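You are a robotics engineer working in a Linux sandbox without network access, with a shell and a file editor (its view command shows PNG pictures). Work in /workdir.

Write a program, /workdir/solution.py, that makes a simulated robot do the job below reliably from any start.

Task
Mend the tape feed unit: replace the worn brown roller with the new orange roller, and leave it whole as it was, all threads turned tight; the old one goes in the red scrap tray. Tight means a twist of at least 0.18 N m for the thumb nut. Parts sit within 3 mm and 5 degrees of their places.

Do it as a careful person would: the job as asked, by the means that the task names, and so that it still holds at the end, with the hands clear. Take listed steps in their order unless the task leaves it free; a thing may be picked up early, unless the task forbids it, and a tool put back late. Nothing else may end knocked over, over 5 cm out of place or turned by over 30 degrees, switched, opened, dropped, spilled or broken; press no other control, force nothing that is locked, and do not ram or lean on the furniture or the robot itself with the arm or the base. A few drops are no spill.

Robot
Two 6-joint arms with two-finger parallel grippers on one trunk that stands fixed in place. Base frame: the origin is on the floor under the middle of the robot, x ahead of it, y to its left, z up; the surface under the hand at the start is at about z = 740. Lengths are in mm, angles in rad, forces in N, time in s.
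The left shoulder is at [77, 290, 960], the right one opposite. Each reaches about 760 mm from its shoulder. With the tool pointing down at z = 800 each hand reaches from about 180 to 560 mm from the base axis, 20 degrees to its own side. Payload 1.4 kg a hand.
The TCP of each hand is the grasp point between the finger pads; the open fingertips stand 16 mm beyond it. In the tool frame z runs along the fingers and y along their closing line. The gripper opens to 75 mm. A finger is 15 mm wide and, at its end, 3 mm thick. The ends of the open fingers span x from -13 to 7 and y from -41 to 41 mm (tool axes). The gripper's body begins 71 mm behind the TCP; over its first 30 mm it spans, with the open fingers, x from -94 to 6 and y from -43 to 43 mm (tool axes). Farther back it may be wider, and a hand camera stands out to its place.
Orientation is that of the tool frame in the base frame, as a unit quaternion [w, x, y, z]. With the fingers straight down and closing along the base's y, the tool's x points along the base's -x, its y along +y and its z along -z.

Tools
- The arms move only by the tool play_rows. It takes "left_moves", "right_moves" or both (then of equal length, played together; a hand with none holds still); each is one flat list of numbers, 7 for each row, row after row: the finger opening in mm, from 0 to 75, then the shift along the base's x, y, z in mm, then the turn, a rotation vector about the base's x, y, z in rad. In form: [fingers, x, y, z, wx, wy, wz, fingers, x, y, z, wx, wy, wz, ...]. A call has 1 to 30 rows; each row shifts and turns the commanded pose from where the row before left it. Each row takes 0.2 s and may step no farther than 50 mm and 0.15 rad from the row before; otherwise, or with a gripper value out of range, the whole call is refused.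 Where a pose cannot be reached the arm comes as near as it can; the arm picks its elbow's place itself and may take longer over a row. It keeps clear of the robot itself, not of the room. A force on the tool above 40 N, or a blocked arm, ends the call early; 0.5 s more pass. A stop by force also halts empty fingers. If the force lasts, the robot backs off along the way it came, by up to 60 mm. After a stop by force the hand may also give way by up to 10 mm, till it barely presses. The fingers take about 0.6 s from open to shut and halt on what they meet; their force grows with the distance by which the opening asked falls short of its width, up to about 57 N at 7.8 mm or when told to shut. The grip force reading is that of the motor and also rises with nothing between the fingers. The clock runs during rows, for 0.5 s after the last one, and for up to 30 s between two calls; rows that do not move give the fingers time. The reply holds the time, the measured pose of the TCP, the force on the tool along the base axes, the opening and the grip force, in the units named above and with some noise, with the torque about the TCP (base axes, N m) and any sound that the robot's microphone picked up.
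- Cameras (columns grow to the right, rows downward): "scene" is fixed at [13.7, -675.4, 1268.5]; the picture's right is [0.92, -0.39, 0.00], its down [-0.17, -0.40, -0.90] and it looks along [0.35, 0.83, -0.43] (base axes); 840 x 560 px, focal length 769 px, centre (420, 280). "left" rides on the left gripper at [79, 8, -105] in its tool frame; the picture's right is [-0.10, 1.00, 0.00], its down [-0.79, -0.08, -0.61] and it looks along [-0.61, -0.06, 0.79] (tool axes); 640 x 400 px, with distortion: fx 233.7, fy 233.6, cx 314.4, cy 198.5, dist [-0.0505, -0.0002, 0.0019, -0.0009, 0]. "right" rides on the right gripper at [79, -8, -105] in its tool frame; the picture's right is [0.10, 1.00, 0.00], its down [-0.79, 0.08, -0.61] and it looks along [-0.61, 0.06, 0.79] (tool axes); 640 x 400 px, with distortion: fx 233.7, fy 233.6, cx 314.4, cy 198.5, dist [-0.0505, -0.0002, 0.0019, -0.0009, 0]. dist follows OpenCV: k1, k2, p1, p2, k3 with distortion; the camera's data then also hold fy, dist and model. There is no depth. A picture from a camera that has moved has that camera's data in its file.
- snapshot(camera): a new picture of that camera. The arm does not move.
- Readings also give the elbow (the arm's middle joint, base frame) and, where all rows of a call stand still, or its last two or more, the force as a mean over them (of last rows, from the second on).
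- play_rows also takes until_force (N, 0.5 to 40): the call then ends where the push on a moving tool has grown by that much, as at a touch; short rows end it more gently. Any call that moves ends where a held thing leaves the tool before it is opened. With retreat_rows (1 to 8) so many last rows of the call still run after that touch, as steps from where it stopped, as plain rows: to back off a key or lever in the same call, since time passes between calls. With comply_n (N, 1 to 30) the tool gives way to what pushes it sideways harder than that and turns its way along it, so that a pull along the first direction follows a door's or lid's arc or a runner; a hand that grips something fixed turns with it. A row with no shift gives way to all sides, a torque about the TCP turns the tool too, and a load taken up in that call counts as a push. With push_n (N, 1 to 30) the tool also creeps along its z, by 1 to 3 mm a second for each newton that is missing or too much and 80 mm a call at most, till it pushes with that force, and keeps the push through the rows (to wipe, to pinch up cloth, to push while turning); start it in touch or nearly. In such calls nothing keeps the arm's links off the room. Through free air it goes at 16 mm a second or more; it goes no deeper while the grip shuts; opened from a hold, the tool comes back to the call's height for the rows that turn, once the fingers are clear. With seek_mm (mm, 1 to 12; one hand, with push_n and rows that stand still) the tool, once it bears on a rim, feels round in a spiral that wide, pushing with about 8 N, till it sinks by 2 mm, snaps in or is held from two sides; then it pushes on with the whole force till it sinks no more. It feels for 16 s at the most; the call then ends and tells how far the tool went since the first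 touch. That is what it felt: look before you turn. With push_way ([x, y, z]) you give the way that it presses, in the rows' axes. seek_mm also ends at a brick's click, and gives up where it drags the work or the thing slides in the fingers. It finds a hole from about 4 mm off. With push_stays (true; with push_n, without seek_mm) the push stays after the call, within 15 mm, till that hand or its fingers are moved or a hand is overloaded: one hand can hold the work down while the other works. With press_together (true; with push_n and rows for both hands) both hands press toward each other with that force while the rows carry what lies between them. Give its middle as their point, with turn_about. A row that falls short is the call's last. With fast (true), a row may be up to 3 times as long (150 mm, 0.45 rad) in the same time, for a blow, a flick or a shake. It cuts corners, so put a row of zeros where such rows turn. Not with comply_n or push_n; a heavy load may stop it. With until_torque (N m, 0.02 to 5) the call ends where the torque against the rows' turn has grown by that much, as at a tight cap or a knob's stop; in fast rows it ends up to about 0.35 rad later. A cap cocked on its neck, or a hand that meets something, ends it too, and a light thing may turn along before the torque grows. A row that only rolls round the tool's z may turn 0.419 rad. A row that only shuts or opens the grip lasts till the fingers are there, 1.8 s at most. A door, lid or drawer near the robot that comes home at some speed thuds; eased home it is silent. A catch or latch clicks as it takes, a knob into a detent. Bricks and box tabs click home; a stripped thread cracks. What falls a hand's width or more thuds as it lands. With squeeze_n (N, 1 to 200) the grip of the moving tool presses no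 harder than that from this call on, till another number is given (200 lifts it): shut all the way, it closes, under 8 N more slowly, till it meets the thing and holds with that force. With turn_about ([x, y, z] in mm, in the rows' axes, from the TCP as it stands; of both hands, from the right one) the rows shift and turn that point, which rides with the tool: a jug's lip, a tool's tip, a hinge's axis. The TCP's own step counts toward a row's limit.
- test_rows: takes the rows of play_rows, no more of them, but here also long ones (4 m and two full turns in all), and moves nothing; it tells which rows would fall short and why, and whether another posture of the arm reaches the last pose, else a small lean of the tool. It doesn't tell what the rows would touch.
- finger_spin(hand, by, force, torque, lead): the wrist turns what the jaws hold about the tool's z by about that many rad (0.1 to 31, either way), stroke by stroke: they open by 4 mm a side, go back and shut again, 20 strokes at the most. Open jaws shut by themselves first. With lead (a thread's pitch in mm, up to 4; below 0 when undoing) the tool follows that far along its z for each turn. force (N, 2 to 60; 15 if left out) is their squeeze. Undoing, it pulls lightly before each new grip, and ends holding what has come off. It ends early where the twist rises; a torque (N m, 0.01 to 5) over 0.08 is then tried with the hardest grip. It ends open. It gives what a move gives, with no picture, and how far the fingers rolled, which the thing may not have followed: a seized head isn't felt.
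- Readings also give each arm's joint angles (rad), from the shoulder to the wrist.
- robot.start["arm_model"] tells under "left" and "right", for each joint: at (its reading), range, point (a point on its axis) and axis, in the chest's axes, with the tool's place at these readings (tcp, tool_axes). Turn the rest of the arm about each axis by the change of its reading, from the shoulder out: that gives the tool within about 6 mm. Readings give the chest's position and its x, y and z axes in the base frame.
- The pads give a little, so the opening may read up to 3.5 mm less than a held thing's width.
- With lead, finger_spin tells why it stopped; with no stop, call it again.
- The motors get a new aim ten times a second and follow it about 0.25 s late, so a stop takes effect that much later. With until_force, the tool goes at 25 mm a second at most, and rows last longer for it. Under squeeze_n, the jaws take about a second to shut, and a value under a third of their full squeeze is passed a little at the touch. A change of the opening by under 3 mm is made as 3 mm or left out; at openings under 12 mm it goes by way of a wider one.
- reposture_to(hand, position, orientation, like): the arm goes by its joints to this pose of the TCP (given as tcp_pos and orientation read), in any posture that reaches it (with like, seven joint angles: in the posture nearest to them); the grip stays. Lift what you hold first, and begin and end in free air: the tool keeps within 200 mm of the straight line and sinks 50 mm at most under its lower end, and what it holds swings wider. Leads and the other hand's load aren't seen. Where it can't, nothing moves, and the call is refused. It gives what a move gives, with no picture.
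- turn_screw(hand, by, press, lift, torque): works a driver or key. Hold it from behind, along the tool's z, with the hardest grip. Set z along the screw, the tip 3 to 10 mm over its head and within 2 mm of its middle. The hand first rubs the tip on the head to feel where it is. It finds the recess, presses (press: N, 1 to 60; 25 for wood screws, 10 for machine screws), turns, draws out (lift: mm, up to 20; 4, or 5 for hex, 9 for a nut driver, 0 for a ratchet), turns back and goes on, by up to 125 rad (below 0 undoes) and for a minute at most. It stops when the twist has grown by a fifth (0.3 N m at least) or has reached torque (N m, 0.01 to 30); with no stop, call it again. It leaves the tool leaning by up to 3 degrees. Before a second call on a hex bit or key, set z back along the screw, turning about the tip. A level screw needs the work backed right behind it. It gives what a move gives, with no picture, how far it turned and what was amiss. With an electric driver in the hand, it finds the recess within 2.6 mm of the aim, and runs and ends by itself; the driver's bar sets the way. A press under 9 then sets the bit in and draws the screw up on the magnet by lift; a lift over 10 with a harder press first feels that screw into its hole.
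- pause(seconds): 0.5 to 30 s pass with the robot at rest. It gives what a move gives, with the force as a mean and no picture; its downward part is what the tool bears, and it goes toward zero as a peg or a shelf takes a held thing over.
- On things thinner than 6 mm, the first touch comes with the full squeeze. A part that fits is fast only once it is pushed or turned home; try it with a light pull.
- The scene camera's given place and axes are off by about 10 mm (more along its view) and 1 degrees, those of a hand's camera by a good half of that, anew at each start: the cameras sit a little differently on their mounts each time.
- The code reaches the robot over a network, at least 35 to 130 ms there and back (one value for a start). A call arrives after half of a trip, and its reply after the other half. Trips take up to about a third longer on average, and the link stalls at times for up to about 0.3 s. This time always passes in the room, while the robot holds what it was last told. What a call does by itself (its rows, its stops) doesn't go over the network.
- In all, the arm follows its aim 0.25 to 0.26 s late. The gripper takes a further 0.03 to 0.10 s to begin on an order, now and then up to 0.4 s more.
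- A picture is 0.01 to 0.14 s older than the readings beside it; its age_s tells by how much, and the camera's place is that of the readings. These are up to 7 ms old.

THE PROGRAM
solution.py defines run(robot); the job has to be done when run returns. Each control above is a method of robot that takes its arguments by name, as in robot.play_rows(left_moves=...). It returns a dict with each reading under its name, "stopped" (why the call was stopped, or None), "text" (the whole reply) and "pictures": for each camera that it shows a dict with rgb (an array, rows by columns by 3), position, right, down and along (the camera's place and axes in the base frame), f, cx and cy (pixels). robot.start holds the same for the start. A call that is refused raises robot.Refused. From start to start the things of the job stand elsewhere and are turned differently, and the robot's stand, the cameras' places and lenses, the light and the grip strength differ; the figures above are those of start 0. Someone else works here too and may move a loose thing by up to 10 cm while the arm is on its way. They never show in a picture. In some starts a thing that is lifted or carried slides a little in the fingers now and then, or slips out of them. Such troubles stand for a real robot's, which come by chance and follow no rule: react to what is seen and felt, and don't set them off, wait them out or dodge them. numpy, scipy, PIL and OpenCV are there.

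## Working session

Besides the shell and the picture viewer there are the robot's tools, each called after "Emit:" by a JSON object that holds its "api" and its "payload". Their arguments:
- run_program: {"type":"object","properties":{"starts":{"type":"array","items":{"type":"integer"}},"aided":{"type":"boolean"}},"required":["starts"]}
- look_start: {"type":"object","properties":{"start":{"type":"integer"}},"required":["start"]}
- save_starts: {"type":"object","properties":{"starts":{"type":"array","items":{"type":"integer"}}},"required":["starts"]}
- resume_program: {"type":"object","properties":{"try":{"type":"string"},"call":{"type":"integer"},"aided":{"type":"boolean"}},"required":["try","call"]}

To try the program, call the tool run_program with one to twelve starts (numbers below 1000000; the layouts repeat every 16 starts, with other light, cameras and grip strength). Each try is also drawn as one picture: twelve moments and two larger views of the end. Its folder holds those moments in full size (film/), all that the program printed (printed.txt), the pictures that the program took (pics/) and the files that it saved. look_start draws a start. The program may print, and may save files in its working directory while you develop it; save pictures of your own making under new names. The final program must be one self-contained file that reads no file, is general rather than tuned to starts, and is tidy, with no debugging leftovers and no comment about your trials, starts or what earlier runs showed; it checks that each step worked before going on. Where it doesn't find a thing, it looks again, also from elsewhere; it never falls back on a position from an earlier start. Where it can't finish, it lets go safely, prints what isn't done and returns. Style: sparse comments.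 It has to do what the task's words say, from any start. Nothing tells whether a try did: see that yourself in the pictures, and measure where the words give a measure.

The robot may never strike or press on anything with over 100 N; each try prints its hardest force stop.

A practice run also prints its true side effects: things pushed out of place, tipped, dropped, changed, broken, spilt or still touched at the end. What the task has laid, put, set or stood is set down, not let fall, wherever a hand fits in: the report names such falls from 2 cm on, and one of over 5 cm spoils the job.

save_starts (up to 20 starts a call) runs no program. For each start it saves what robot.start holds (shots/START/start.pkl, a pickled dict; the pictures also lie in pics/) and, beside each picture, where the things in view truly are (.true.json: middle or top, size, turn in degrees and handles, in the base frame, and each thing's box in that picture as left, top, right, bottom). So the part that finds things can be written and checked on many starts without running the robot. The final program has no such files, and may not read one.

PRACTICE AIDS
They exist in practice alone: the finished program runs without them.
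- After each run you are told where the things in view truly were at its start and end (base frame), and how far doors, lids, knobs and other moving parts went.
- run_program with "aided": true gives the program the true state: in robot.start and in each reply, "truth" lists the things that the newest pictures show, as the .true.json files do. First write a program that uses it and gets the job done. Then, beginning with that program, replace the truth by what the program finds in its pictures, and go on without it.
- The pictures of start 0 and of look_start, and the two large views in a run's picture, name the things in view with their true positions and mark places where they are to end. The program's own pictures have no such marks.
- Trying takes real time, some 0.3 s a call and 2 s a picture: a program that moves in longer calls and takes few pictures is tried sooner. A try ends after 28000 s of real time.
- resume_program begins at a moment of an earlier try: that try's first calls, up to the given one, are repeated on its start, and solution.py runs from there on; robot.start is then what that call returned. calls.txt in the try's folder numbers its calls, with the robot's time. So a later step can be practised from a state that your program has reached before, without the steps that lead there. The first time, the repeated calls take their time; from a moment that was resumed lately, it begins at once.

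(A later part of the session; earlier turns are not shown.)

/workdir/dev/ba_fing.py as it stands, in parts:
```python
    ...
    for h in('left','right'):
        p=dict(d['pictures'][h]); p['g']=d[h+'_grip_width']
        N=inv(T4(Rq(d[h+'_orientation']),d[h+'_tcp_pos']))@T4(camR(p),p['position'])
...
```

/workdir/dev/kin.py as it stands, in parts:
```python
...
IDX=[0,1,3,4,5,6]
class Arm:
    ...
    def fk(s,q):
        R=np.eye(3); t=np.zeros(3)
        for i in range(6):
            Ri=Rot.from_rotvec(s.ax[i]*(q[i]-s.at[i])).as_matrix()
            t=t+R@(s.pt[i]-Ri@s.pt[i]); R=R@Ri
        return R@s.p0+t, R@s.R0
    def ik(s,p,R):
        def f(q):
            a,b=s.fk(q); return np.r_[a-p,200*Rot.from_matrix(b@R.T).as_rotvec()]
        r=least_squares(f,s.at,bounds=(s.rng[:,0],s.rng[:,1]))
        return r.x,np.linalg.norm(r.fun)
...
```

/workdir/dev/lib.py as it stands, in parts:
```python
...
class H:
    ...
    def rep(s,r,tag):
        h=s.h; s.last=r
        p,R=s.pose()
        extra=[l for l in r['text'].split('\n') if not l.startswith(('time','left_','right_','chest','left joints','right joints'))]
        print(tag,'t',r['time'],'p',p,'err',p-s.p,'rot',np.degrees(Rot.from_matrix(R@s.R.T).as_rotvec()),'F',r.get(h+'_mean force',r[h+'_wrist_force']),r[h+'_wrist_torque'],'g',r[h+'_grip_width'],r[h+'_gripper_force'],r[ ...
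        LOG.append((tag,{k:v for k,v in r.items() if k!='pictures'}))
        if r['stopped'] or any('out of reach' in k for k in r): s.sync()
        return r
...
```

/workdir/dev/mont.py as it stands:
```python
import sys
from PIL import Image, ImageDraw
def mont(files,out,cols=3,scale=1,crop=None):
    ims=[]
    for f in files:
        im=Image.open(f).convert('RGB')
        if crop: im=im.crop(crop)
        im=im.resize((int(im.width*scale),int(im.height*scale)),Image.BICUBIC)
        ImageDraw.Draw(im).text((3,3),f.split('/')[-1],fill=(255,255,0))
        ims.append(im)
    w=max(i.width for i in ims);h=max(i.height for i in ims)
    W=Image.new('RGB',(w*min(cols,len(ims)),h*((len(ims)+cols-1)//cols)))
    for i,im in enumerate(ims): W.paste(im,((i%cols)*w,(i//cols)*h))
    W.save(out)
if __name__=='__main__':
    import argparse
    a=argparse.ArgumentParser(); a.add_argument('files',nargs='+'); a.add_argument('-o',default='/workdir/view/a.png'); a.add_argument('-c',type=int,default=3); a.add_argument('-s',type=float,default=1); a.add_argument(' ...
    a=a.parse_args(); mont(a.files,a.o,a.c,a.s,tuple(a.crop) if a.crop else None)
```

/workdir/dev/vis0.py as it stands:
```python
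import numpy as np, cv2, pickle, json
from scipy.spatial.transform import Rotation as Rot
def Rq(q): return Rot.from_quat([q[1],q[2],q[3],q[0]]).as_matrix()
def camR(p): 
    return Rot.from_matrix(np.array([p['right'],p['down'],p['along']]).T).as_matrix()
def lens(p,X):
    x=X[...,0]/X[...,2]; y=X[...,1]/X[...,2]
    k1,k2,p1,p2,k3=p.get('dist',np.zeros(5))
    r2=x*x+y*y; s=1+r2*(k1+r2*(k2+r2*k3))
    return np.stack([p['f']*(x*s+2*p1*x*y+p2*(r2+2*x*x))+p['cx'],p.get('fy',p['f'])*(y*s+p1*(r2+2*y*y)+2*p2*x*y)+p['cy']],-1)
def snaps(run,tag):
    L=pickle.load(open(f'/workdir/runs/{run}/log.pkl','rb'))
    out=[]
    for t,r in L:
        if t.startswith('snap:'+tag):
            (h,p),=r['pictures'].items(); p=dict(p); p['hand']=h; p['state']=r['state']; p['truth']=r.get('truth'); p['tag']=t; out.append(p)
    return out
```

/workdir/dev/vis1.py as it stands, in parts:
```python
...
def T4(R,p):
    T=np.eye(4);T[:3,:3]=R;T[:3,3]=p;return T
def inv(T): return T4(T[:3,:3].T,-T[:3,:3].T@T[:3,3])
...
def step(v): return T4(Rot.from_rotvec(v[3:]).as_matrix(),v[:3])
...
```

View /workdir/view/a.png

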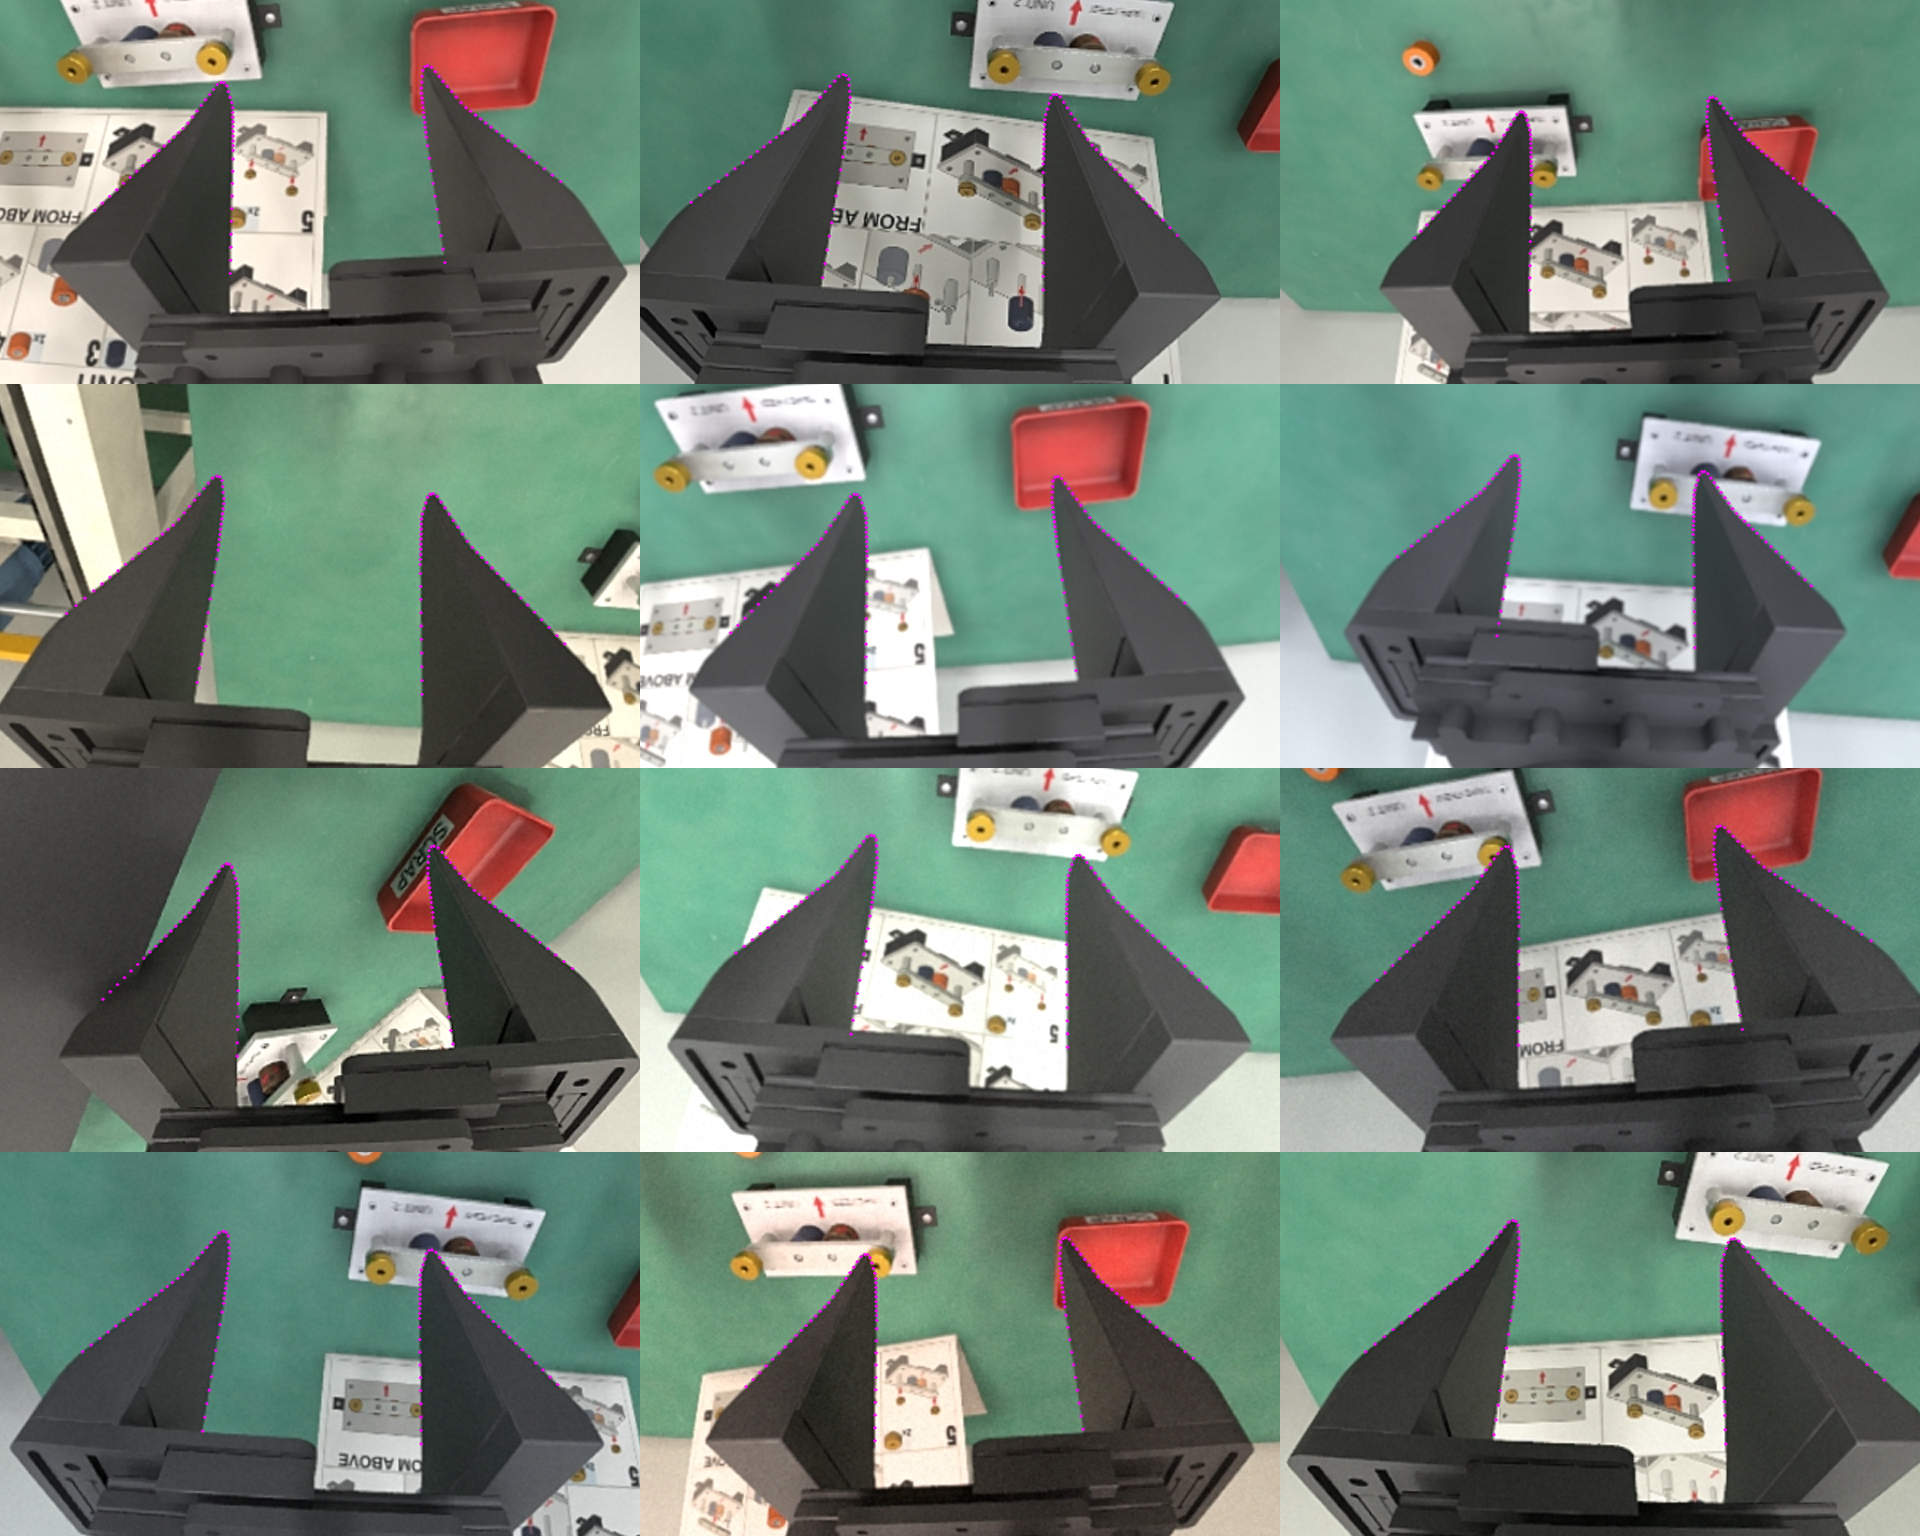

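```bash
cd /workdir/dev; cat > errm.py <<'EOF'
from vis1 import *
from kin import Arm, IDX
np.set_printoptions(precision=2,suppress=True,linewidth=200)
V,cv,NOM=pickle.load(open('fing.pkl','rb'))
S=pickle.load(open('S3.pkl','rb'))
d=pickle.load(open('../shots/0/start.pkl','rb'))
for h in ('right','left'):
    v=[c[2] for c in cv if c[0]==0 and c[1]==h][0]; CT=step(v)@inv(NOM[h])
    A=Arm(d['arm_model'][h]); rows=[]
    for p in S:
        if p['hand']!=h: continue
        st=p['state']; Tr=T4(Rq(st[h+'_orientation']),st[h+'_tcp_pos'])
        Tc=T4(camR(p),p['position'])@inv(NOM[h])
        Tt=T4(np.eye(3),[367,-37,780])@inv(p['T'])@CT
        q=np.array(st[h+'_joint angles'])[IDX]; pf,Rf=A.fk(q)
        w=np.degrees(Rot.from_matrix(Tt[:3,:3]@Tr[:3,:3].T).as_rotvec())
        qt,e=A.ik(Tt[:3,3],Tt[:3,:3])
        print(h,Tr[:3,3],'true-read',Tt[:3,3]-Tr[:3,3],w,'cam-read',Tc[:3,3]-Tr[:3,3],'fk-read',pf-Tr[:3,3],'dq',np.degrees(qt-q))
        rows.append((q,Tt))
    def f(x):
        r=[]
        for q,Tt in rows:
            p,R=A.fk(q+x[:6]); r.append(np.r_[p+x[6:9]-Tt[:3,3],np.degrees(Rot.from_matrix(R@Tt[:3,:3].T).as_rotvec())*2])
        return np.r_[np.ravel(r),x[:6]*5,x[6:]*.05]
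    r=least_squares(f,np.zeros(9)); print(np.degrees(r.x[:6]),r.x[6:]); print(r.fun[:-9].reshape(-1,6))
EOF
python3 errm.py
```

```text
right [365.4 -97.1 884.6] true-read [ 0.83 -9.43 -0.66] [-1.06  2.83 -1.98] cam-read [-0.43  0.43  0.31] fk-read [ 0.11 -0.45 -0.04] dq [-1.61  1.89 -2.49  3.49 -0.88  0.22]
right [366.7 -36.5 870.1] true-read [  2.72 -11.85  -1.67] [-1.46  2.71 -2.05] cam-read [-0.42  0.42  0.19] fk-read [-0.08  0.25  0.54] dq [-1.91  1.98 -2.5   3.57 -0.91  0.1 ]
right [366.6   2.6 877.8] true-read [  0.86 -12.8   -4.15] [-1.78  3.35 -1.38] cam-read [-0.39  0.01  0.3 ] fk-read [-0.3   0.29  0.33] dq [-1.79  1.85 -2.13  4.01 -1.02 -0.19]
right [367.  -96.6 894.5] true-read [  3.72 -10.5    0.06] [-1.13  2.13 -2.52] cam-read [-0.46  0.63 -0.24] fk-read [-0.07  0.17 -0.12] dq [-2.02  2.13 -3.02  3.39 -0.83  0.4 ]
right [367.4 -67.2 883.5] true-read [ 0.78 -9.09 -0.5 ] [-1.31  2.66 -1.91] cam-read [-0.24  0.34  0.22] fk-read [-0.01  0.03  0.27] dq [-1.44  2.06 -2.69  3.63 -0.6   0.42]
right [356.  -99.6 867.5] true-read [ 1.27 -7.61  0.67] [-0.91  2.93 -2.02] cam-read [0.05 0.16 0.29] fk-read [0.51 0.08 0.03] dq [-1.54  2.   -2.73  3.67 -0.83  0.38]
right [336.5 -36.7 884.3] true-read [ 3.64 -9.63 -0.2 ] [-1.37  2.93 -2.21] cam-read [-0.39  0.48  0.33] fk-read [-0.15  0.3  -0.07] dq [-1.89  2.14 -2.83  3.81 -0.74  0.31]
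right [355.2 -37.6 901.1] true-read [  1.48 -10.93  -5.54] [-1.23  3.01 -1.56] cam-read [-0.73  0.44  0.24] fk-read [-0.05  0.37  0.24] dq [-1.86  1.62 -1.42  2.89 -1.17  0.08]
right [322.7 -34.6 899.9] true-read [ 5.42 -5.65  2.79] [-1.58  2.29 -2.23] cam-read [0.46 0.37 0.08] fk-read [ 0.15 -0.3   0.32] dq [-1.38  1.12 -1.43  2.   -0.4   1.04]
right [341.6 -40.3 886.3] true-read [ 4.   -8.79 -0.39] [-1.14  2.94 -2.18] cam-read [-0.11  0.56 -0.03] fk-read [ 0.25  0.29 -0.15] dq [-1.82  2.16 -2.83  3.78 -0.81  0.36]
right [342.5 -40.5 895.4] true-read [ 2.66 -7.95 -1.43] [-1.14  2.69 -1.96] cam-read [-0.31  0.44  0.14] fk-read [-0.14  0.24  0.  ] dq [-1.52  1.93 -2.35  3.38 -0.61  0.33]
[-0.36  0.14  3.41 -0.53 -0.93  1.62] [15.14 -0.51 12.36]
[[-0.25 -1.65 -0.99 -0.22  0.22 -0.32]
 [-0.47  0.41  0.52 -0.06 -0.09  0.05]
 [ 0.56  1.28  0.66  0.65 -0.06 -0.62]
 [-0.    0.23  0.91 -0.72 -0.2   1.04]
 [ 1.12 -0.34 -0.11  0.38  0.35 -0.28]
 [-0.75 -0.76 -0.61 -0.04  0.18 -0.14]
 [-0.97  1.02 -0.45  0.29  0.02  0.4 ]
 [ 1.44  0.51  0.75  0.9  -0.5  -0.  ]
 [ 0.04 -0.74  0.24 -0.01  1.27  0.05]
 [-0.93  0.69 -0.5   0.07 -0.05  0.38]
 [ 0.17 -0.65 -0.45  0.25  0.45 -0.29]]
left [367.7  23.7 883. ] true-read [-2.31  2.04 -1.13] [-0.42  0.35  1.41] cam-read [ 1.06 -0.33  0.02] fk-read [ 0.48 -0.04 -0.3 ] dq [-0.21 -0.78  1.44 -0.76 -0.49  1.18]
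left [367.7 -37.5 870. ] true-read [-0.77  3.38 -2.26] [-0.4   0.55  1.38] cam-read [ 1.19  0.01 -0.08] fk-read [0.34 0.14 0.03] dq [-0.48 -0.96  2.23 -1.28 -0.72  0.88]
left [368.  -74.6 876.5] true-read [-2.45  4.3  -1.85] [0.03 0.81 0.71] cam-read [ 1.06 -0.16 -0.02] fk-read [ 0.15 -0.07  0.11] dq [-0.33 -0.71  1.65 -0.49 -0.55  0.54]
left [367.4  -7.9 886.9] true-read [-0.63  2.1  -2.99] [-0.72  0.08  1.68] cam-read [ 0.8  -0.15 -0.05] fk-read [-0.4  -0.37  0.05] dq [-0.53 -1.05  2.47 -1.71 -0.69  1.08]
left [366.5  -5.6 882. ] true-read [-1.94  1.58 -1.97] [-0.44  0.37  1.15] cam-read [ 1.16 -0.    0.21] fk-read [-0.09  0.39 -0.12] dq [-0.22 -0.82  1.87 -1.18 -0.5   0.96]
left [354.7  25.  867.6] true-read [-2.06  0.97 -0.8 ] [-0.48  0.41  1.12] cam-read [ 0.69 -0.45  0.12] fk-read [ 0.09 -0.13 -0.12] dq [-0.25 -0.64  1.28 -0.68 -0.62  0.76]
left [336.1 -37.2 885.3] true-read [ 0.18  2.28 -0.97] [-0.46  0.28  1.34] cam-read [ 0.88 -0.22 -0.27] fk-read [-0.41  0.06 -0.57] dq [-0.52 -0.84  1.61 -0.99 -0.53  0.88]
left [354.9 -36.  903.4] true-read [-2.03  2.75 -2.66] [-0.74  0.71  0.75] cam-read [ 1.09 -0.25 -0.2 ] fk-read [ 0.2  -0.07 -0.14] dq [-0.34 -0.78  1.73 -0.91 -0.79  0.63]
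left [327.4 -35.7 903.2] true-read [-0.16  0.24 -0.87] [-0.58 -0.07  1.34] cam-read [ 0.9  -0.17 -0.01] fk-read [-0.08  0.03  0.22] dq [-0.29 -1.42  2.84 -2.   -0.54  1.05]
left [344.1 -37.  882.9] true-read [-0.1   1.95 -0.6 ] [-0.43  0.43  1.35] cam-read [ 0.75 -0.56  0.17] fk-read [ 0.21 -0.07 -0.11] dq [-0.44 -0.71  1.46 -0.79 -0.69  0.83]
left [345.  -36.5 893.1] true-read [-0.46  1.86 -0.51] [-0.41  0.36  1.43] cam-read [ 0.89 -0.43  0.27] fk-read [-0.19 -0.12  0.02] dq [-0.33 -0.59  1.18 -0.58 -0.52  1.09]
[-0.   -0.12  2.06 -1.98 -0.66  1.28] [1.19 3.26 6.57]
[[ 0.53  1.   -0.98 -0.15  0.33 -0.21]
 [-0.32 -0.95  0.51  0.03 -0.12 -0.15]
 [ 0.45 -1.28  0.61 -0.87  0.02  0.68]
 [-0.81 -0.59  1.03  0.4   0.18 -0.66]
 [ 0.54  0.58  0.2  -0.08  0.35  0.22]
 [ 0.19  1.16 -0.65 -0.04  0.04  0.54]
 [-1.34 -0.61 -0.76  0.08  0.42 -0.23]
 [ 0.88 -0.38  0.8  -0.49 -0.3   0.59]
 [ 0.34  0.45  0.17  0.66  0.93 -0.08]
 [-0.27 -0.02 -0.5   0.06 -0.03  0.02]
 [-0.2   0.63 -0.45 -0.26  0.11 -0.27]]
```

```bash
cd /workdir/dev; cat > core.py <<'EOF'
import numpy as np, cv2, pickle
from scipy.ndimage import gaussian_filter1d
from scipy.spatial.transform import Rotation as Rot
np.set_printoptions(precision=2,suppress=True,linewidth=200)
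LOG=[]
def dump(): pickle.dump(LOG,open('log.pkl','wb'))

FINGER = np.array([(6.1, 21.95, -45.8), (6.1, 14.2, -27.4), (5.9, 7.45, -10.5), (5.75, 2.65, 16.8),
                   (5.05, 0.15, 16.9), (-5.25, 0.05, 16.5), (-18.0, 0.05, 2.2), (-49.7, 2.15, -33.1)])
ARROW = [(-22.05, -2.35), (-22.05, 2.35), (-34.9, 2.35), (-34.9, 5.9), (-46.1, 0), (-34.9, -5.9), (-34.9, -2.35)]

def pose(p=(0, 0, 0), R=None):
    T = np.eye(4); T[:3, 3] = p
    if R is not None: T[:3, :3] = R
    return T
def turn(w): return Rot.from_rotvec(w).as_matrix()
def rotvec(R): return Rot.from_matrix(R).as_rotvec()
def inv(T): return pose(-T[:3, :3].T @ T[:3, 3], T[:3, :3].T)
def apply(T, X): return np.asarray(X) @ T[:3, :3].T + T[:3, 3]
def nudge(v): return pose(v[:3], turn(v[3:6]))
def down(yaw, lean=0.0): return turn([0, 0, yaw]) @ np.diag([-1., 1, -1]) @ turn([0, lean, 0])

def line(a, b, n, margin=None):
    a, b = np.array(a, float), np.array(b, float)
    m = 0.5 / n if margin is None else margin
    return a + np.linspace(m, 1 - m, n)[:, None] * (b - a), np.tile((b - a) / np.linalg.norm(b - a), (n, 1))
def join(parts): return np.vstack([p[0] for p in parts]), np.vstack([p[1] for p in parts])
def box_outline(eye, a, b, z0, z1, n=30):
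    c = [(a, -b), (a, b), (-a, b), (-a, -b)]
    z = np.where([eye[0] > a, eye[1] > b, eye[0] < -a, eye[1] < -b], z0, z1)
    return join([line((*c[i], z[i]), (*c[(i + 1) % 4], z[i]), n, 0.05) for i in range(4)])
def drum_outline(eye, r, z0, z1, at=(0, 0), n=40):
    a = np.arange(n) * 2 * np.pi / n
    u = np.c_[np.cos(a), np.sin(a)]
    near = ((eye[:2] - at - r * u) * u).sum(1) > 0
    return np.c_[at + r * u, np.where(near, z0, z1)], np.c_[-u[:, 1], u[:, 0], 0 * a]
def drum_points(r, z0, z1, at=(0, 0)):
    a = np.arange(16) * np.pi / 8
    return np.array([(at[0] + r * np.cos(t), at[1] + r * np.sin(t), z) for t in a for z in (z0, z1)])
def finger_shape(g):
    X, D = join([line(FINGER[i], FINGER[i + 1], n, 0.3 if n == 2 else None) for i, n in enumerate([8, 8, 8, 2, 4, 10, 10])])
    X = X + [0, g / 2, 0]
    out = [('dark', np.vstack([X, X * [1, -1, 1]]), -np.vstack([D, -D * [1, -1, 1]]))]
    return lambda eye: out
def unit_shape(eye):
    arrow = join([line((*ARROW[i], 0), (*ARROW[(i + 1) % 7], 0), n, 0.25 if n > 1 else 0.5) for i, n in enumerate([1, 4, 1, 4, 4, 1, 4])])
    return [('white', *box_outline(eye, 49.8, 84.7, -6, 0)), ('red', *arrow)]
def nut_shape(eye): return [('brass', *drum_outline(eye, 12.45, 5.5, 16))]

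class View:
    def __init__(s, pic):
        s.pic = pic
        r, g, b = np.moveaxis(pic['rgb'].astype(np.float32), 2, 0)
        s.layer = dict(white=0.7 * r + 0.3 * b, red=r - g, brass=r - b, dark=-(r + 2 * g + b) / 4, light=(r + 2 * g + b) / 4)
        s.hidden = np.zeros(r.shape, np.uint8)
    def project(s, X):
        p = s.pic
        z = np.maximum(X[..., 2], 1.0)
        x, y = np.clip(X[..., 0] / z, -2, 2), np.clip(X[..., 1] / z, -2, 2)
        k1, k2, p1, p2, k3 = p.get('dist', np.zeros(5))
        r2 = x * x + y * y
        k = 1 + r2 * (k1 + r2 * (k2 + r2 * k3))
        return np.stack([p['f'] * (x * k + 2 * p1 * x * y + p2 * (r2 + 2 * x * x)) + p['cx'],
                         p.get('fy', p['f']) * (y * k + p1 * (r2 + 2 * y * y) + 2 * p2 * x * y) + p['cy']], -1)
    def cover(s, X, mask=None, hull=True):
        mask = s.hidden if mask is None else mask
        u = np.round(s.project(X)).astype(np.int32)
        u = cv2.convexHull(u) if hull else u
        cv2.fillPoly(mask, [u], 1); cv2.polylines(mask, [u], True, 1, 5)
    def normals(s, T, X, D):
        u = s.project(apply(T, X)); t = s.project(apply(T, X + 0.2 * D)) - u
        t /= np.linalg.norm(t, axis=1)[:, None] + 1e-9
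        return u, np.c_[-t[:, 1], t[:, 0]]
    def free(s, u, mask):
        h, w = mask.shape
        i = np.clip(np.round(u).astype(int), 0, [w - 1, h - 1])
        return (u.min(-1) > 4) & (u[..., 0] < w - 5) & (u[..., 1] < h - 5) & (mask[i[..., 1], i[..., 0]] == 0)
    def edges(s, layer, u, n, reach):
        d = np.arange(-reach - 2, reach + 2.01, 0.25)
        P = u[:, None] + d[None, :, None] * n[:, None]
        t = np.c_[n[:, 1], -n[:, 0]][:, None]
        prof = sum(cv2.remap(s.layer[layer], (P + k * t).astype(np.float32), None, cv2.INTER_LINEAR, borderMode=cv2.BORDER_REPLICATE) for k in (-1, 0, 1)) / 3
        g, d = -4 * gaussian_filter1d(prof, 2.5, axis=1, order=1)[:, 7:-7], d[7:-7]
        peak = (g[:, 1:-1] >= g[:, :-2]) & (g[:, 1:-1] > g[:, 2:])
        w = np.where(peak, (g * np.exp(-0.5 * (d / reach) ** 2))[:, 1:-1], -1)
        i, k = w.argmax(1) + 1, np.arange(len(u))
        a, b, c = g[k, i - 1], g[k, i], g[k, i + 1]
        off = d[i] + 0.125 * np.clip((a - c) / np.minimum(a - 2 * b + c, -1e-6), -1, 1)
        return u + off[:, None] * n, (w.max(1) > 0) & (b > 5)
    def coarse(s, shape, T, shifts, mask):
        score = np.zeros(len(shifts))
        for layer, X, D in shape(inv(T)[:3, 3]):
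            gy, gx = np.gradient(cv2.GaussianBlur(s.layer[layer], (0, 0), 2))
            n = s.normals(T, X, D)[1]
            u = s.project(apply(T, X)[None] + shifts[:, None])
            i = np.clip(np.round(u).astype(int), 0, [gx.shape[1] - 1, gx.shape[0] - 1])
            fall = -(gx[i[..., 1], i[..., 0]] * n[:, 0] + gy[i[..., 1], i[..., 0]] * n[:, 1])
            score += (np.clip(fall, -4, 8) * s.free(u, mask)).sum(1)
        return shifts[score.argmax()]
    def fit(s, shape, A, B, spread, reaches=(8, 5, 3, 2, 2), mask=None, start=None, swell=0.3):
        mask = s.hidden if mask is None else mask
        spread = np.r_[spread, swell]
        x = np.zeros(7) if start is None else np.r_[start, 0] / spread
        place = lambda x: A @ nudge(x * spread) @ B
        for reach in reaches:
            T, found, seen, total = place(x), [], 0, 0
            for k, (layer, X, D) in enumerate(shape(inv(T)[:3, 3])):
                u, n = s.normals(T, X, D)
                e, ok = s.edges(layer, u, n, reach)
                free = s.free(u, mask); ok &= free
                seen += free.sum(); total += len(X)
                found.append((X[ok], e[ok], n[ok], np.full(ok.sum(), k == 0)))
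            X, e, n, main = (np.concatenate(c) for c in zip(*found))
            if len(X) < 8: return place(x), dict(match=0, seen=0, rms=9, x=x)
            miss = lambda x: ((s.project(apply(place(x), X)) - e) * n).sum(1) + main * x[6] * spread[6]
            for _ in range(4):
                r = miss(x)
                J = np.array([(miss(x + 1e-3 * d) - r) * 1e3 for d in np.eye(7)]).T
                w = 2 / (1 + (r / (reach / 5)) ** 2)
                H = J.T @ (w[:, None] * J) + np.eye(7)
                x = x - np.linalg.solve(H, J.T @ (w * r) + x)
        r = miss(x); good = abs(r) < 0.8
        s.dbg=(s.project(apply(place(x),X)),good)
        return place(x), dict(match=round(good.sum() / max(seen, 1),2), seen=round(seen / total,2), rms=round(float(np.median(abs(r))),2), x=x*spread*[1,1,1,57.3,57.3,57.3,1], sd=np.sqrt(np.diag(np.linalg.inv(H)))*spread*[1,1,1,57.3,57.3,57.3,1])

def grid(*axes): return np.stack(np.meshgrid(*axes, indexing='ij'), -1).reshape(-1, len(axes))
def read_pose(r, h):
    w, x, y, z = r[h + '_orientation']
    return pose(r[h + '_tcp_pos'], Rot.from_quat([x, y, z, w]).as_matrix())
def cam_pose(p): return pose(p['position'], Rot.from_matrix(np.array([p['right'], p['down'], p['along']]).T).as_matrix())
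def calibrate(pic, T, g):
    v = View(pic); N = inv(cam_pose(pic)) @ T
    shift = v.coarse(finger_shape(g), N, grid(np.arange(-14, 14.1, 1.5), np.arange(-14, 14.1, 1.5), np.arange(-24, 31, 3)), v.hidden)
    return v.fit(finger_shape(g), np.eye(4), N, [4, 4, 9, .007, .007, .007], (5, 3, 2, 2), start=np.r_[shift, 0, 0, 0])
def hide_hand(v, C, g):
    for side in (1, -1):
        X = np.vstack([(7, 31, -72), (7, 31, -57), (6.5, 27, -53), FINGER, (-85, 0, -60), (-40, 0, -72)])
        v.cover(apply(C, (X + [0, g / 2, 0]) * [1, side, 1]), hull=False)
    v.cover(apply(C, grid([7], [-g / 2 - 31, g / 2 + 31, -45, 45], [-57, -110])))

class Hand:
    def __init__(s, robot, name, unit):
        s.robot, s.name, s.unit = robot, name, unit
        s.last = robot.start; s.cmd = s.read(); s.grip = round(s.last[name + '_grip_width'])
        s.dp, s.dR = np.zeros(3), np.eye(3); s.known = False
        if name in s.last['pictures']:
            s.C, q = calibrate(s.last['pictures'][name], s.read(), s.width()); print(name, 'cal', q)
        s.held = None
    def read(s): return read_pose(s.last, s.name)
    def width(s): return s.last[s.name + '_grip_width']
    def true(s):
        T = s.read(); return pose(T[:3, 3] + s.dp, s.dR @ T[:3, :3])
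    def note(s, r, tag=''):
        h = s.name; s.last = r; T = s.read()
        extra = [l for l in r['text'].split('\n') if not l.startswith(('time', 'left_', 'right_', 'chest', 'left joints', 'right joints'))]
        print(tag, 't', r['time'], 'p', s.true()[:3, 3], 'err', T[:3, 3] - s.cmd[:3, 3], np.degrees(rotvec(T[:3, :3] @ s.cmd[:3, :3].T)), 'F', r.get(h + '_mean force', r[h + '_wrist_force']), r[h + '_wrist_torque'], 'g', r[h + '_grip_width'], r[h + '_gripper_force'], r['stopped'] or '', extra or '')
        LOG.append((tag, {k: v for k, v in r.items() if k != 'pictures'}))
        if r['stopped'] or any('out of reach' in k for k in r): s.cmd = T
        return r
    def rows(s, d, w=(0, 0, 0), g=None, step=30, still=0, tag='', **kw):
        d, w = np.array(d, float), np.array(w, float)
        g = s.grip if g is None else g
        n = int(max(1, np.ceil(np.linalg.norm(d) / step), np.ceil(np.linalg.norm(w) / 0.14)))
        r = s.robot.play_rows(**{s.name + '_moves': [float(v) for v in ([g, *(d / n), *(w / n)] * n + [g, 0, 0, 0, 0, 0, 0] * still)]}, **kw)
        s.cmd = pose(s.cmd[:3, 3] + d, turn(w) @ s.cmd[:3, :3]); s.grip = g
        return s.note(r, tag)
    def go(s, p, R=None, **kw):
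        w = (0, 0, 0) if R is None else rotvec(s.dR.T @ R @ s.cmd[:3, :3].T)
        return s.rows(p - s.dp - s.cmd[:3, 3], w, **kw)
    def look(s, tag='', top=True):
        r = s.robot.snapshot(camera=s.name); pic = r['pictures'][s.name]
        v = View(pic); hide_hand(v, s.C, s.width())
        B = inv(s.true()) @ s.unit
        mask = v.hidden.copy()
        start = None
        if not s.known:
            a = np.arange(-24, 24.1, 2)
            start = np.r_[s.C[:3, :3].T @ v.coarse(unit_shape, s.C @ B, grid(a, a, [-10, 0, 10]), mask), 0, 0, 0]
        else:
            if top:
                v.cover(apply(s.C @ B, np.vstack([drum_points(14, 30, 54, (0, y)) for y in (-62, 62)])), mask)
            if s.held is not None: v.cover(apply(s.C, s.held), mask)
        T, q = v.fit(unit_shape, s.C, B, [4, 4, 4, .012, .012, .012] if s.known else [10, 10, 10, .06, .06, .06], mask=mask, start=start, reaches=(8,5,3,2,2) if s.known else (10,10,8,5,3,2,2))
        if q['match'] > 0.6 and q['seen'] > 0.3:
            W = s.unit @ inv(T) @ s.C; Rd = s.read()
            s.dp, s.dR, s.known = W[:3, 3] - Rd[:3, 3], W[:3, :3] @ Rd[:3, :3].T, True
        print('  look', tag, q, 'dp', s.dp, np.degrees(rotvec(s.dR)), 'tcp', s.true()[:3, 3])
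        r['state'] = {k: x for k, x in s.last.items() if k not in ('pictures', 'arm_model')}; r['C'] = s.C; r['W'] = s.true(); r['unit'] = s.unit
        LOG.append(('snap:' + tag, r)); s.truth = r.get('truth')
        return v
def truth(r, name):
    r = r['truth'] if isinstance(r, dict) else r
    return sorted([t for t in r if t['name'] == name], key=lambda t: t['centre'][1])
EOF
cd ..; cat > solution.py <<'EOF'
import sys; sys.path.insert(0,'/workdir/dev')
from core import *
def run(robot):
  try:
    c=np.array(truth(robot.start,'bearing bridge')[0]['centre']); U=pose(c-[0,0,34])
    L,R=Hand(robot,'left',U),Hand(robot,'right',U)
    L.go(np.array([300,400,1000.]),down(0))
    n=apply(U,[0,-62,0]); Rr=down(np.radians(45))
    R.go(n+[0,0,130],Rr); R.look()
    R.go(n+[0,0,85],Rr,g=45); R.look()
    R.go(n+[0,0,85],Rr); R.look()
    R.go(n+[0,0,59],Rr,step=10); R.look()
    R.go(n+[0,0,59],Rr,step=10); R.look()
    for k in range(8):
        r=R.note(robot.finger_spin(hand='right',by=-6.28,lead=-1.0),'spin'); R.cmd=R.read()
        if k==0: print(r['text'])
        R.look('spin'); print(truth(R.truth,'thumb nut'))
  finally: dump()
EOF
```

```text
(no output)
```

Emit:
{"api": "run_program", "payload": {"starts": [0], "aided": true}}

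```text
start 0: the program ran to its end; ended at 30 s after 27 calls; force stops 0; side effects: feed nut1 is still touched; picture: runs/005_start0/film.png
truly, at the start (base frame, mm): blue pinch roller middle [367.0, -53.0, 794.0], turned -90.0 degrees; orange roller middle [273.0, 4.0, 751.0], turned 21.0 degrees; bearing bridge middle [367.0, -37.0, 814.0], turned -90.0 degrees; thumb nut middle [367.0, 25.0, 826.0], turned -90.0 degrees; thumb nut middle [367.0, -99.0, 826.0], turned -90.0 degrees; worn brown roller middle [367.0, -20.0, 791.0], turned -90.0 degrees; red scrap tray inside top [417.0, 263.0, 744.0], turned -87.0 degrees; red scrap tray middle [417.0, 263.0, 757.0], turned -87.0 degrees; leaflet middle [566.0, -110.0, 873.0], turned -94.0 degrees
truly, at the end (base frame, mm): blue pinch roller middle [367.0, -53.0, 794.0], turned -90.0 degrees; orange roller middle [273.0, 4.0, 751.0], turned 21.0 degrees; bearing bridge middle [367.0, -37.0, 814.0], turned -90.0 degrees; thumb nut middle [367.0, 25.0, 826.0], turned -90.0 degrees; thumb nut middle [367.0, -99.0, 826.0], turned -90.0 degrees; worn brown roller middle [367.0, -20.0, 791.0], turned -90.0 degrees; red scrap tray inside top [417.0, 263.0, 744.0], turned -87.0 degrees; leaflet middle [566.0, -110.0, 873.0], turned -94.0 degrees; red scrap tray middle [417.0, 263.0, 757.0], turned -87.0 degrees
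 834.0]}, {'name': 'thumb nut', 'centre': [367.0, 25.0, 826.0], 'size': [26.0, 26.0, 16.0], 'yaw': -90.0, 'tilt': 0, 'foot_top_z': [818.0, 834.0]}]
spin t 25.0 p [363.39 -97.09 853.39] err [0. 0. 0.] [0. 0. 0.] F [-0.91, 0.36, 2.43] [0.01, 0.02, 0.02] g 0.0 44.2 the jaws are shut, and hold nothing ['fingers rolled: 0.0', 'strokes: 0', 'stopped: the jaws are shut, and hold nothing']
  look spin {'match': np.float64(0.91), 'seen': np.float64(0.75), 'rms': 0.08, 'x': array([ 0.04,  0.01,  0.01,  0.  , -0.03, -0.01,  0.15]), 'sd': array([0.67, 0.44, 0.74, 0.26, 0.39, 0.13, 0.23])} dp [-5.07  8.33  1.89] [ 0.59  2.86 -0.71] tcp [363.43 -97.07 853.39]
[{'name': 'thumb nut', 'centre': [367.0, -99.0, 826.0], 'size': [26.0, 26.0, 16.0], 'yaw': -90.0, 'tilt': 0, 'foot_top_z': [818.0, 834.0]}, {'name': 'thumb nut', 'centre': [367.0, 25.0, 826.0], 'size': [26.0, 26.0, 16.0], 'yaw': -90.0, 'tilt': 0, 'foot_top_z': [818.0, 834.0]}]
spin t 27.2 p [363.43 -97.07 853.39] err [0. 0. 0.] [0. 0. 0.] F [-0.69, 0.11, 2.56] [0.0, 0.05, -0.02] g 0.0 43.6 the jaws are shut, and hold nothing ['fingers rolled: 0.0', 'strokes: 0', 'stopped: the jaws are shut, and hold nothing']
  look spin {'match': np.float64(0.89), 'seen': np.float64(0.75), 'rms': 0.07, 'x': array([-0.02,  0.02,  0.04, -0.01, -0.  ,  0.  ,  0.16]), 'sd': array([0.67, 0.44, 0.74, 0.27, 0.39, 0.13, 0.23])} dp [-5.06  8.3   1.93] [ 0.57  2.86 -0.71] tcp [363.44 -97.1  853.43]
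[{'name': 'thumb nut', 'centre': [367.0, -99.0, 826.0], 'size': [26.0, 26.0, 16.0], 'yaw': -90.0, 'tilt': 0, 'foot_top_z': [818.0, 834.0]}, {'name': 'thumb nut', 'centre': [367.0, 25.0, 826.0], 'size': [26.0, 26.0, 16.0], 'yaw': -90.0, 'tilt': 0, 'foot_top_z': [818.0, 834.0]}]
spin t 29.5 p [363.44 -97.1  853.43] err [0. 0. 0.] [0. 0. 0.] F [-0.48, 0.15, 2.57] [0.04, 0.06, 0.02] g 0.0 43.4 the jaws are shut, and hold nothing ['fingers rolled: 0.0', 'strokes: 0', 'stopped: the jaws are shut, and hold nothing']
  look spin {'match': np.float64(0.92), 'seen': np.float64(0.75), 'rms': 0.07, 'x': array([ 0.02,  0.01, -0.05,  0.  ,  0.  , -0.  ,  0.15]), 'sd': array([0.67, 0.44, 0.74, 0.26, 0.39, 0.13, 0.23])} dp [-5.05  8.31  1.88] [ 0.58  2.85 -0.71] tcp [363.45 -97.09 853.38]
[{'name': 'thumb nut', 'centre': [367.0, -99.0, 826.0], 'size': [26.0, 26.0, 16.0], 'yaw': -90.0, 'tilt': 0, 'foot_top_z': [818.0, 834.0]}, {'name': 'thumb nut', 'centre': [367.0, 25.0, 826.0], 'size': [26.0, 26.0, 16.0], 'yaw': -90.0, 'tilt': 0, 'foot_top_z': [818.0, 834.0]}]
```

```bash
cd /workdir/runs/005_start0; sed 's/np.float64//g; s/array//g' printed.txt | cut -c1-330 | head -22; cd pics; ls; python3 /workdir/dev/mont.py $(ls *_right.png | sed -n 2,7p) -c 3
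```

```text
left cal {'match': (0.15), 'seen': (1.0), 'rms': 0.27, 'x': ([ 12.48, -14.19, -19.06,   0.28,   0.37,   0.18,  -0.05]), 'sd': ([1.01, 0.99, 1.09, 0.33, 0.37, 0.33, 0.28])}
right cal {'match': (0.14), 'seen': (1.0), 'rms': 0.45, 'x': ([ 8.91,  8.36,  2.32, -0.15,  0.19, -0.11,  0.05]), 'sd': ([0.93, 0.87, 0.85, 0.36, 0.36, 0.24, 0.25])}
 t 2.8 p [ 299.9  400.6 1001.7] err [-0.1  0.6  1.7] [0.46 0.11 0.34] F [-3.7, -0.8, -2.5] [0.07, 0.0, 0.06] g 74.9 0.0  
 t 4.6 p [ 367.  -100.1  911.9] err [ 0.  -1.1  1.9] [-0.17 -0.19 -0.59] F [-2.7, -2.5, -0.1] [-0.01, 0.05, -0.09] g 74.9 0.1  
  look  {'match': (0.92), 'seen': (0.93), 'rms': 0.05, 'x': ([ 2.8 , -8.49,  1.47,  2.17, -1.3 , -1.04,  0.06]), 'sd': ([1.25, 0.91, 1.17, 0.37, 0.46, 0.13, 0.22])} dp [-3.73  8.08  1.69] [ 0.64  2.44 -1.04] tcp [363.27 -92.02 913.59]
 t 5.8 p [367.27 -98.02 867.59] err [0.27 0.98 2.59] [ 0.17  0.27 -0.1 ] F [-1.1, -1.7, 2.3] [0.01, 0.01, 0.04] g 44.9 0.0  
  look  {'match': (0.91), 'seen': (0.83), 'rms': 0.08, 'x': ([-0.81, -0.51, -0.66, -0.07, -0.1 ,  0.24,  0.11]), 'sd': ([0.77, 0.44, 0.84, 0.24, 0.39, 0.12, 0.23])} dp [-4.66  7.87  1.04] [ 0.51  2.47 -0.81] tcp [366.34 -98.23 866.94]
 t 6.9 p [366.54 -98.73 866.54] err [-0.46  0.27  1.54] [-0.06  0.25  0.13] F [-3.4, -3.1, -0.5] [0.01, 0.02, -0.02] g 44.9 0.1  
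  look  {'match': (0.92), 'seen': (0.83), 'rms': 0.09, 'x': ([ 0.1 , -0.31,  0.34,  0.13, -0.14, -0.01,  0.14]), 'sd': ([0.76, 0.43, 0.84, 0.24, 0.4 , 0.12, 0.23])} dp [-4.81  8.16  1.38] [ 0.51  2.66 -0.82] tcp [366.39 -98.44 866.88]
 t 8.2 p [365.09 -98.34 849.98] err [-1.91  0.66 10.98] [-0.04  0.08  0.23] F [3.5, 1.2, 22.4] [0.35, 0.49, -0.01] g 44.9 0.0  
  look  {'match': (0.97), 'seen': (0.7), 'rms': 0.1, 'x': ([ 0.65,  1.43,  3.11,  0.28,  0.18, -0.13,  0.14]), 'sd': ([0.64, 0.39, 0.75, 0.26, 0.39, 0.12, 0.23])} dp [-3.33  7.6   4.48] [ 0.84  2.74 -0.94] tcp [366.57 -98.9  853.08]
 t 9.2 p [365.27 -99.4  851.78] err [-1.73 -0.4  12.78] [0.36 0.31 0.11] F [3.6, 1.9, 27.4] [0.39, 0.51, -0.08] g 44.9 0.1  
  look  {'match': (0.94), 'seen': (0.78), 'rms': 0.08, 'x': ([ 1.39,  0.71,  1.4 , -0.08,  0.05,  0.  ,  0.15]), 'sd': ([0.64, 0.36, 0.75, 0.22, 0.37, 0.12, 0.23])} dp [-1.85  8.07  5.89] [ 0.82  2.64 -0.94] tcp [366.75 -98.93 853.19]
spin t 13.8 p [366.55 -97.33 857.39] err [-1.93  1.2  16.98] [ 0.99  1.19 -0.28] F [-0.15, 0.67, 3.62] [0.07, 0.0, -0.03] g 0.0 43.6 the jaws are shut, and hold nothing ['fingers rolled: 0.0', 'strokes: 0', 'stopped: the jaws are shut, and hold nothing']
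time: 13.8
left_tcp_pos: [300.3, 401.1, 1002.0]
left_orientation: [0.0, -0.003, 1.0, 0.004]
left_wrist_force: [-1.1, -0.9, -0.7]
left_mean force: [-1.98, -0.72, -1.0]
left_wrist_torque: [0.03, 0.03, 0.02]
left_grip_width: 74.9
left_gripper_force: 0.1
000_left.json
000_left.png
000_right.json
000_right.png
000_scene.json
000_scene.png
003_right.json
003_right.png
006_right.json
006_right.png
008_right.json
008_right.png
010_right.json
010_right.png
012_right.json
012_right.png
015_right.json
015_right.png
017_right.json
017_right.png
019_right.json
019_right.png
022_right.json
022_right.png
024_right.json
024_right.png
026_right.json
026_right.png
029_right.json
029_right.png
031_right.json
031_right.png
```

View /workdir/view/a.png

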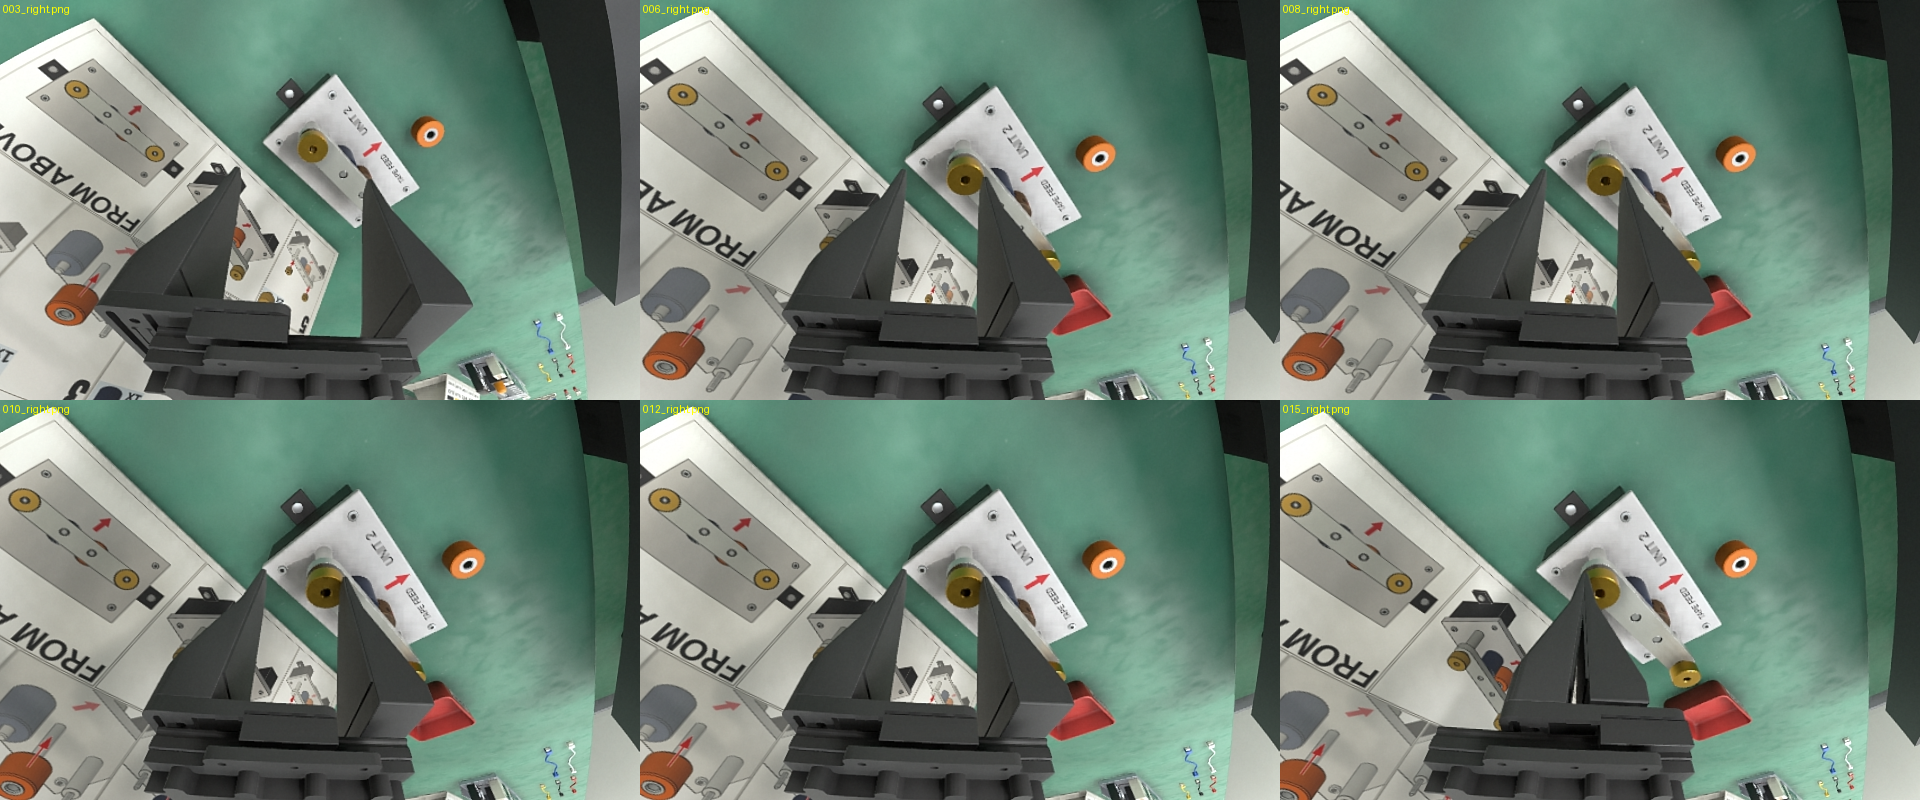

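```bash
cd /workdir; sed -i 's/, -np.vstack(\[D, -D/, np.vstack([D, -D/' dev/core.py; sed -i "s/^np.set_printoptions(precision=2,suppress=True,linewidth=200)/np.set_printoptions(precision=2,suppress=True,linewidth=200,legacy='1.25')/" dev/core.py; cd dev; python3 - <<'EOF'
from core import *
import time
t=time.time(); M=[]
for s in range(32):
    d=pickle.load(open(f'../shots/{s}/start.pkl','rb'))
    for h in ('left','right'):
        C,q=calibrate(d['pictures'][h],read_pose(d,h),d[h+'_grip_width']); M.append(q['match'])
        if s<2: print(q)
print(np.array(M),time.time()-t)
EOF
```

```text
{'match': 0.96, 'seen': 1.0, 'rms': 0.06, 'x': array([-1.17, -2.39,  0.29,  0.22, -0.02,  0.18, -0.08]), 'sd': array([0.78, 0.4 , 0.47, 0.2 , 0.29, 0.12, 0.18])}
{'match': 0.98, 'seen': 1.0, 'rms': 0.14, 'x': array([-5.39,  1.48, -4.02,  0.63, -0.35,  0.32,  0.06]), 'sd': array([0.73, 0.41, 0.42, 0.2 , 0.27, 0.13, 0.17])}
{'match': 0.95, 'seen': 1.0, 'rms': 0.09, 'x': array([ 3.35,  5.32, 10.22, -0.41,  0.11,  0.13, -0.02]), 'sd': array([0.7 , 0.45, 0.49, 0.21, 0.26, 0.14, 0.16])}
{'match': 0.99, 'seen': 1.0, 'rms': 0.07, 'x': array([-2.02,  6.16, -5.8 , -0.05,  0.29,  0.04,  0.01]), 'sd': array([0.67, 0.39, 0.38, 0.19, 0.25, 0.12, 0.16])}
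[0.96 0.98 0.95 0.99 0.94 0.93 0.9  0.99 0.95 0.99 0.98 0.99 0.99 0.95 1.   0.95 0.95 1.   0.98 0.99 0.92 0.95 0.99 0.97 0.95 0.93 0.91 0.95 0.94 0.96 0.97 0.99 1.   0.98 0.94 0.98 0.94 0.96 0.92
 1.   0.99 0.99 0.95 0.99 0.91 0.97 0.98 0.95 0.95 0.98 1.   0.99 0.98 0.92 0.98 0.97 0.96 0.92 0.92 0.95 0.88 1.   0.86 0.96] 5.666978120803833
```

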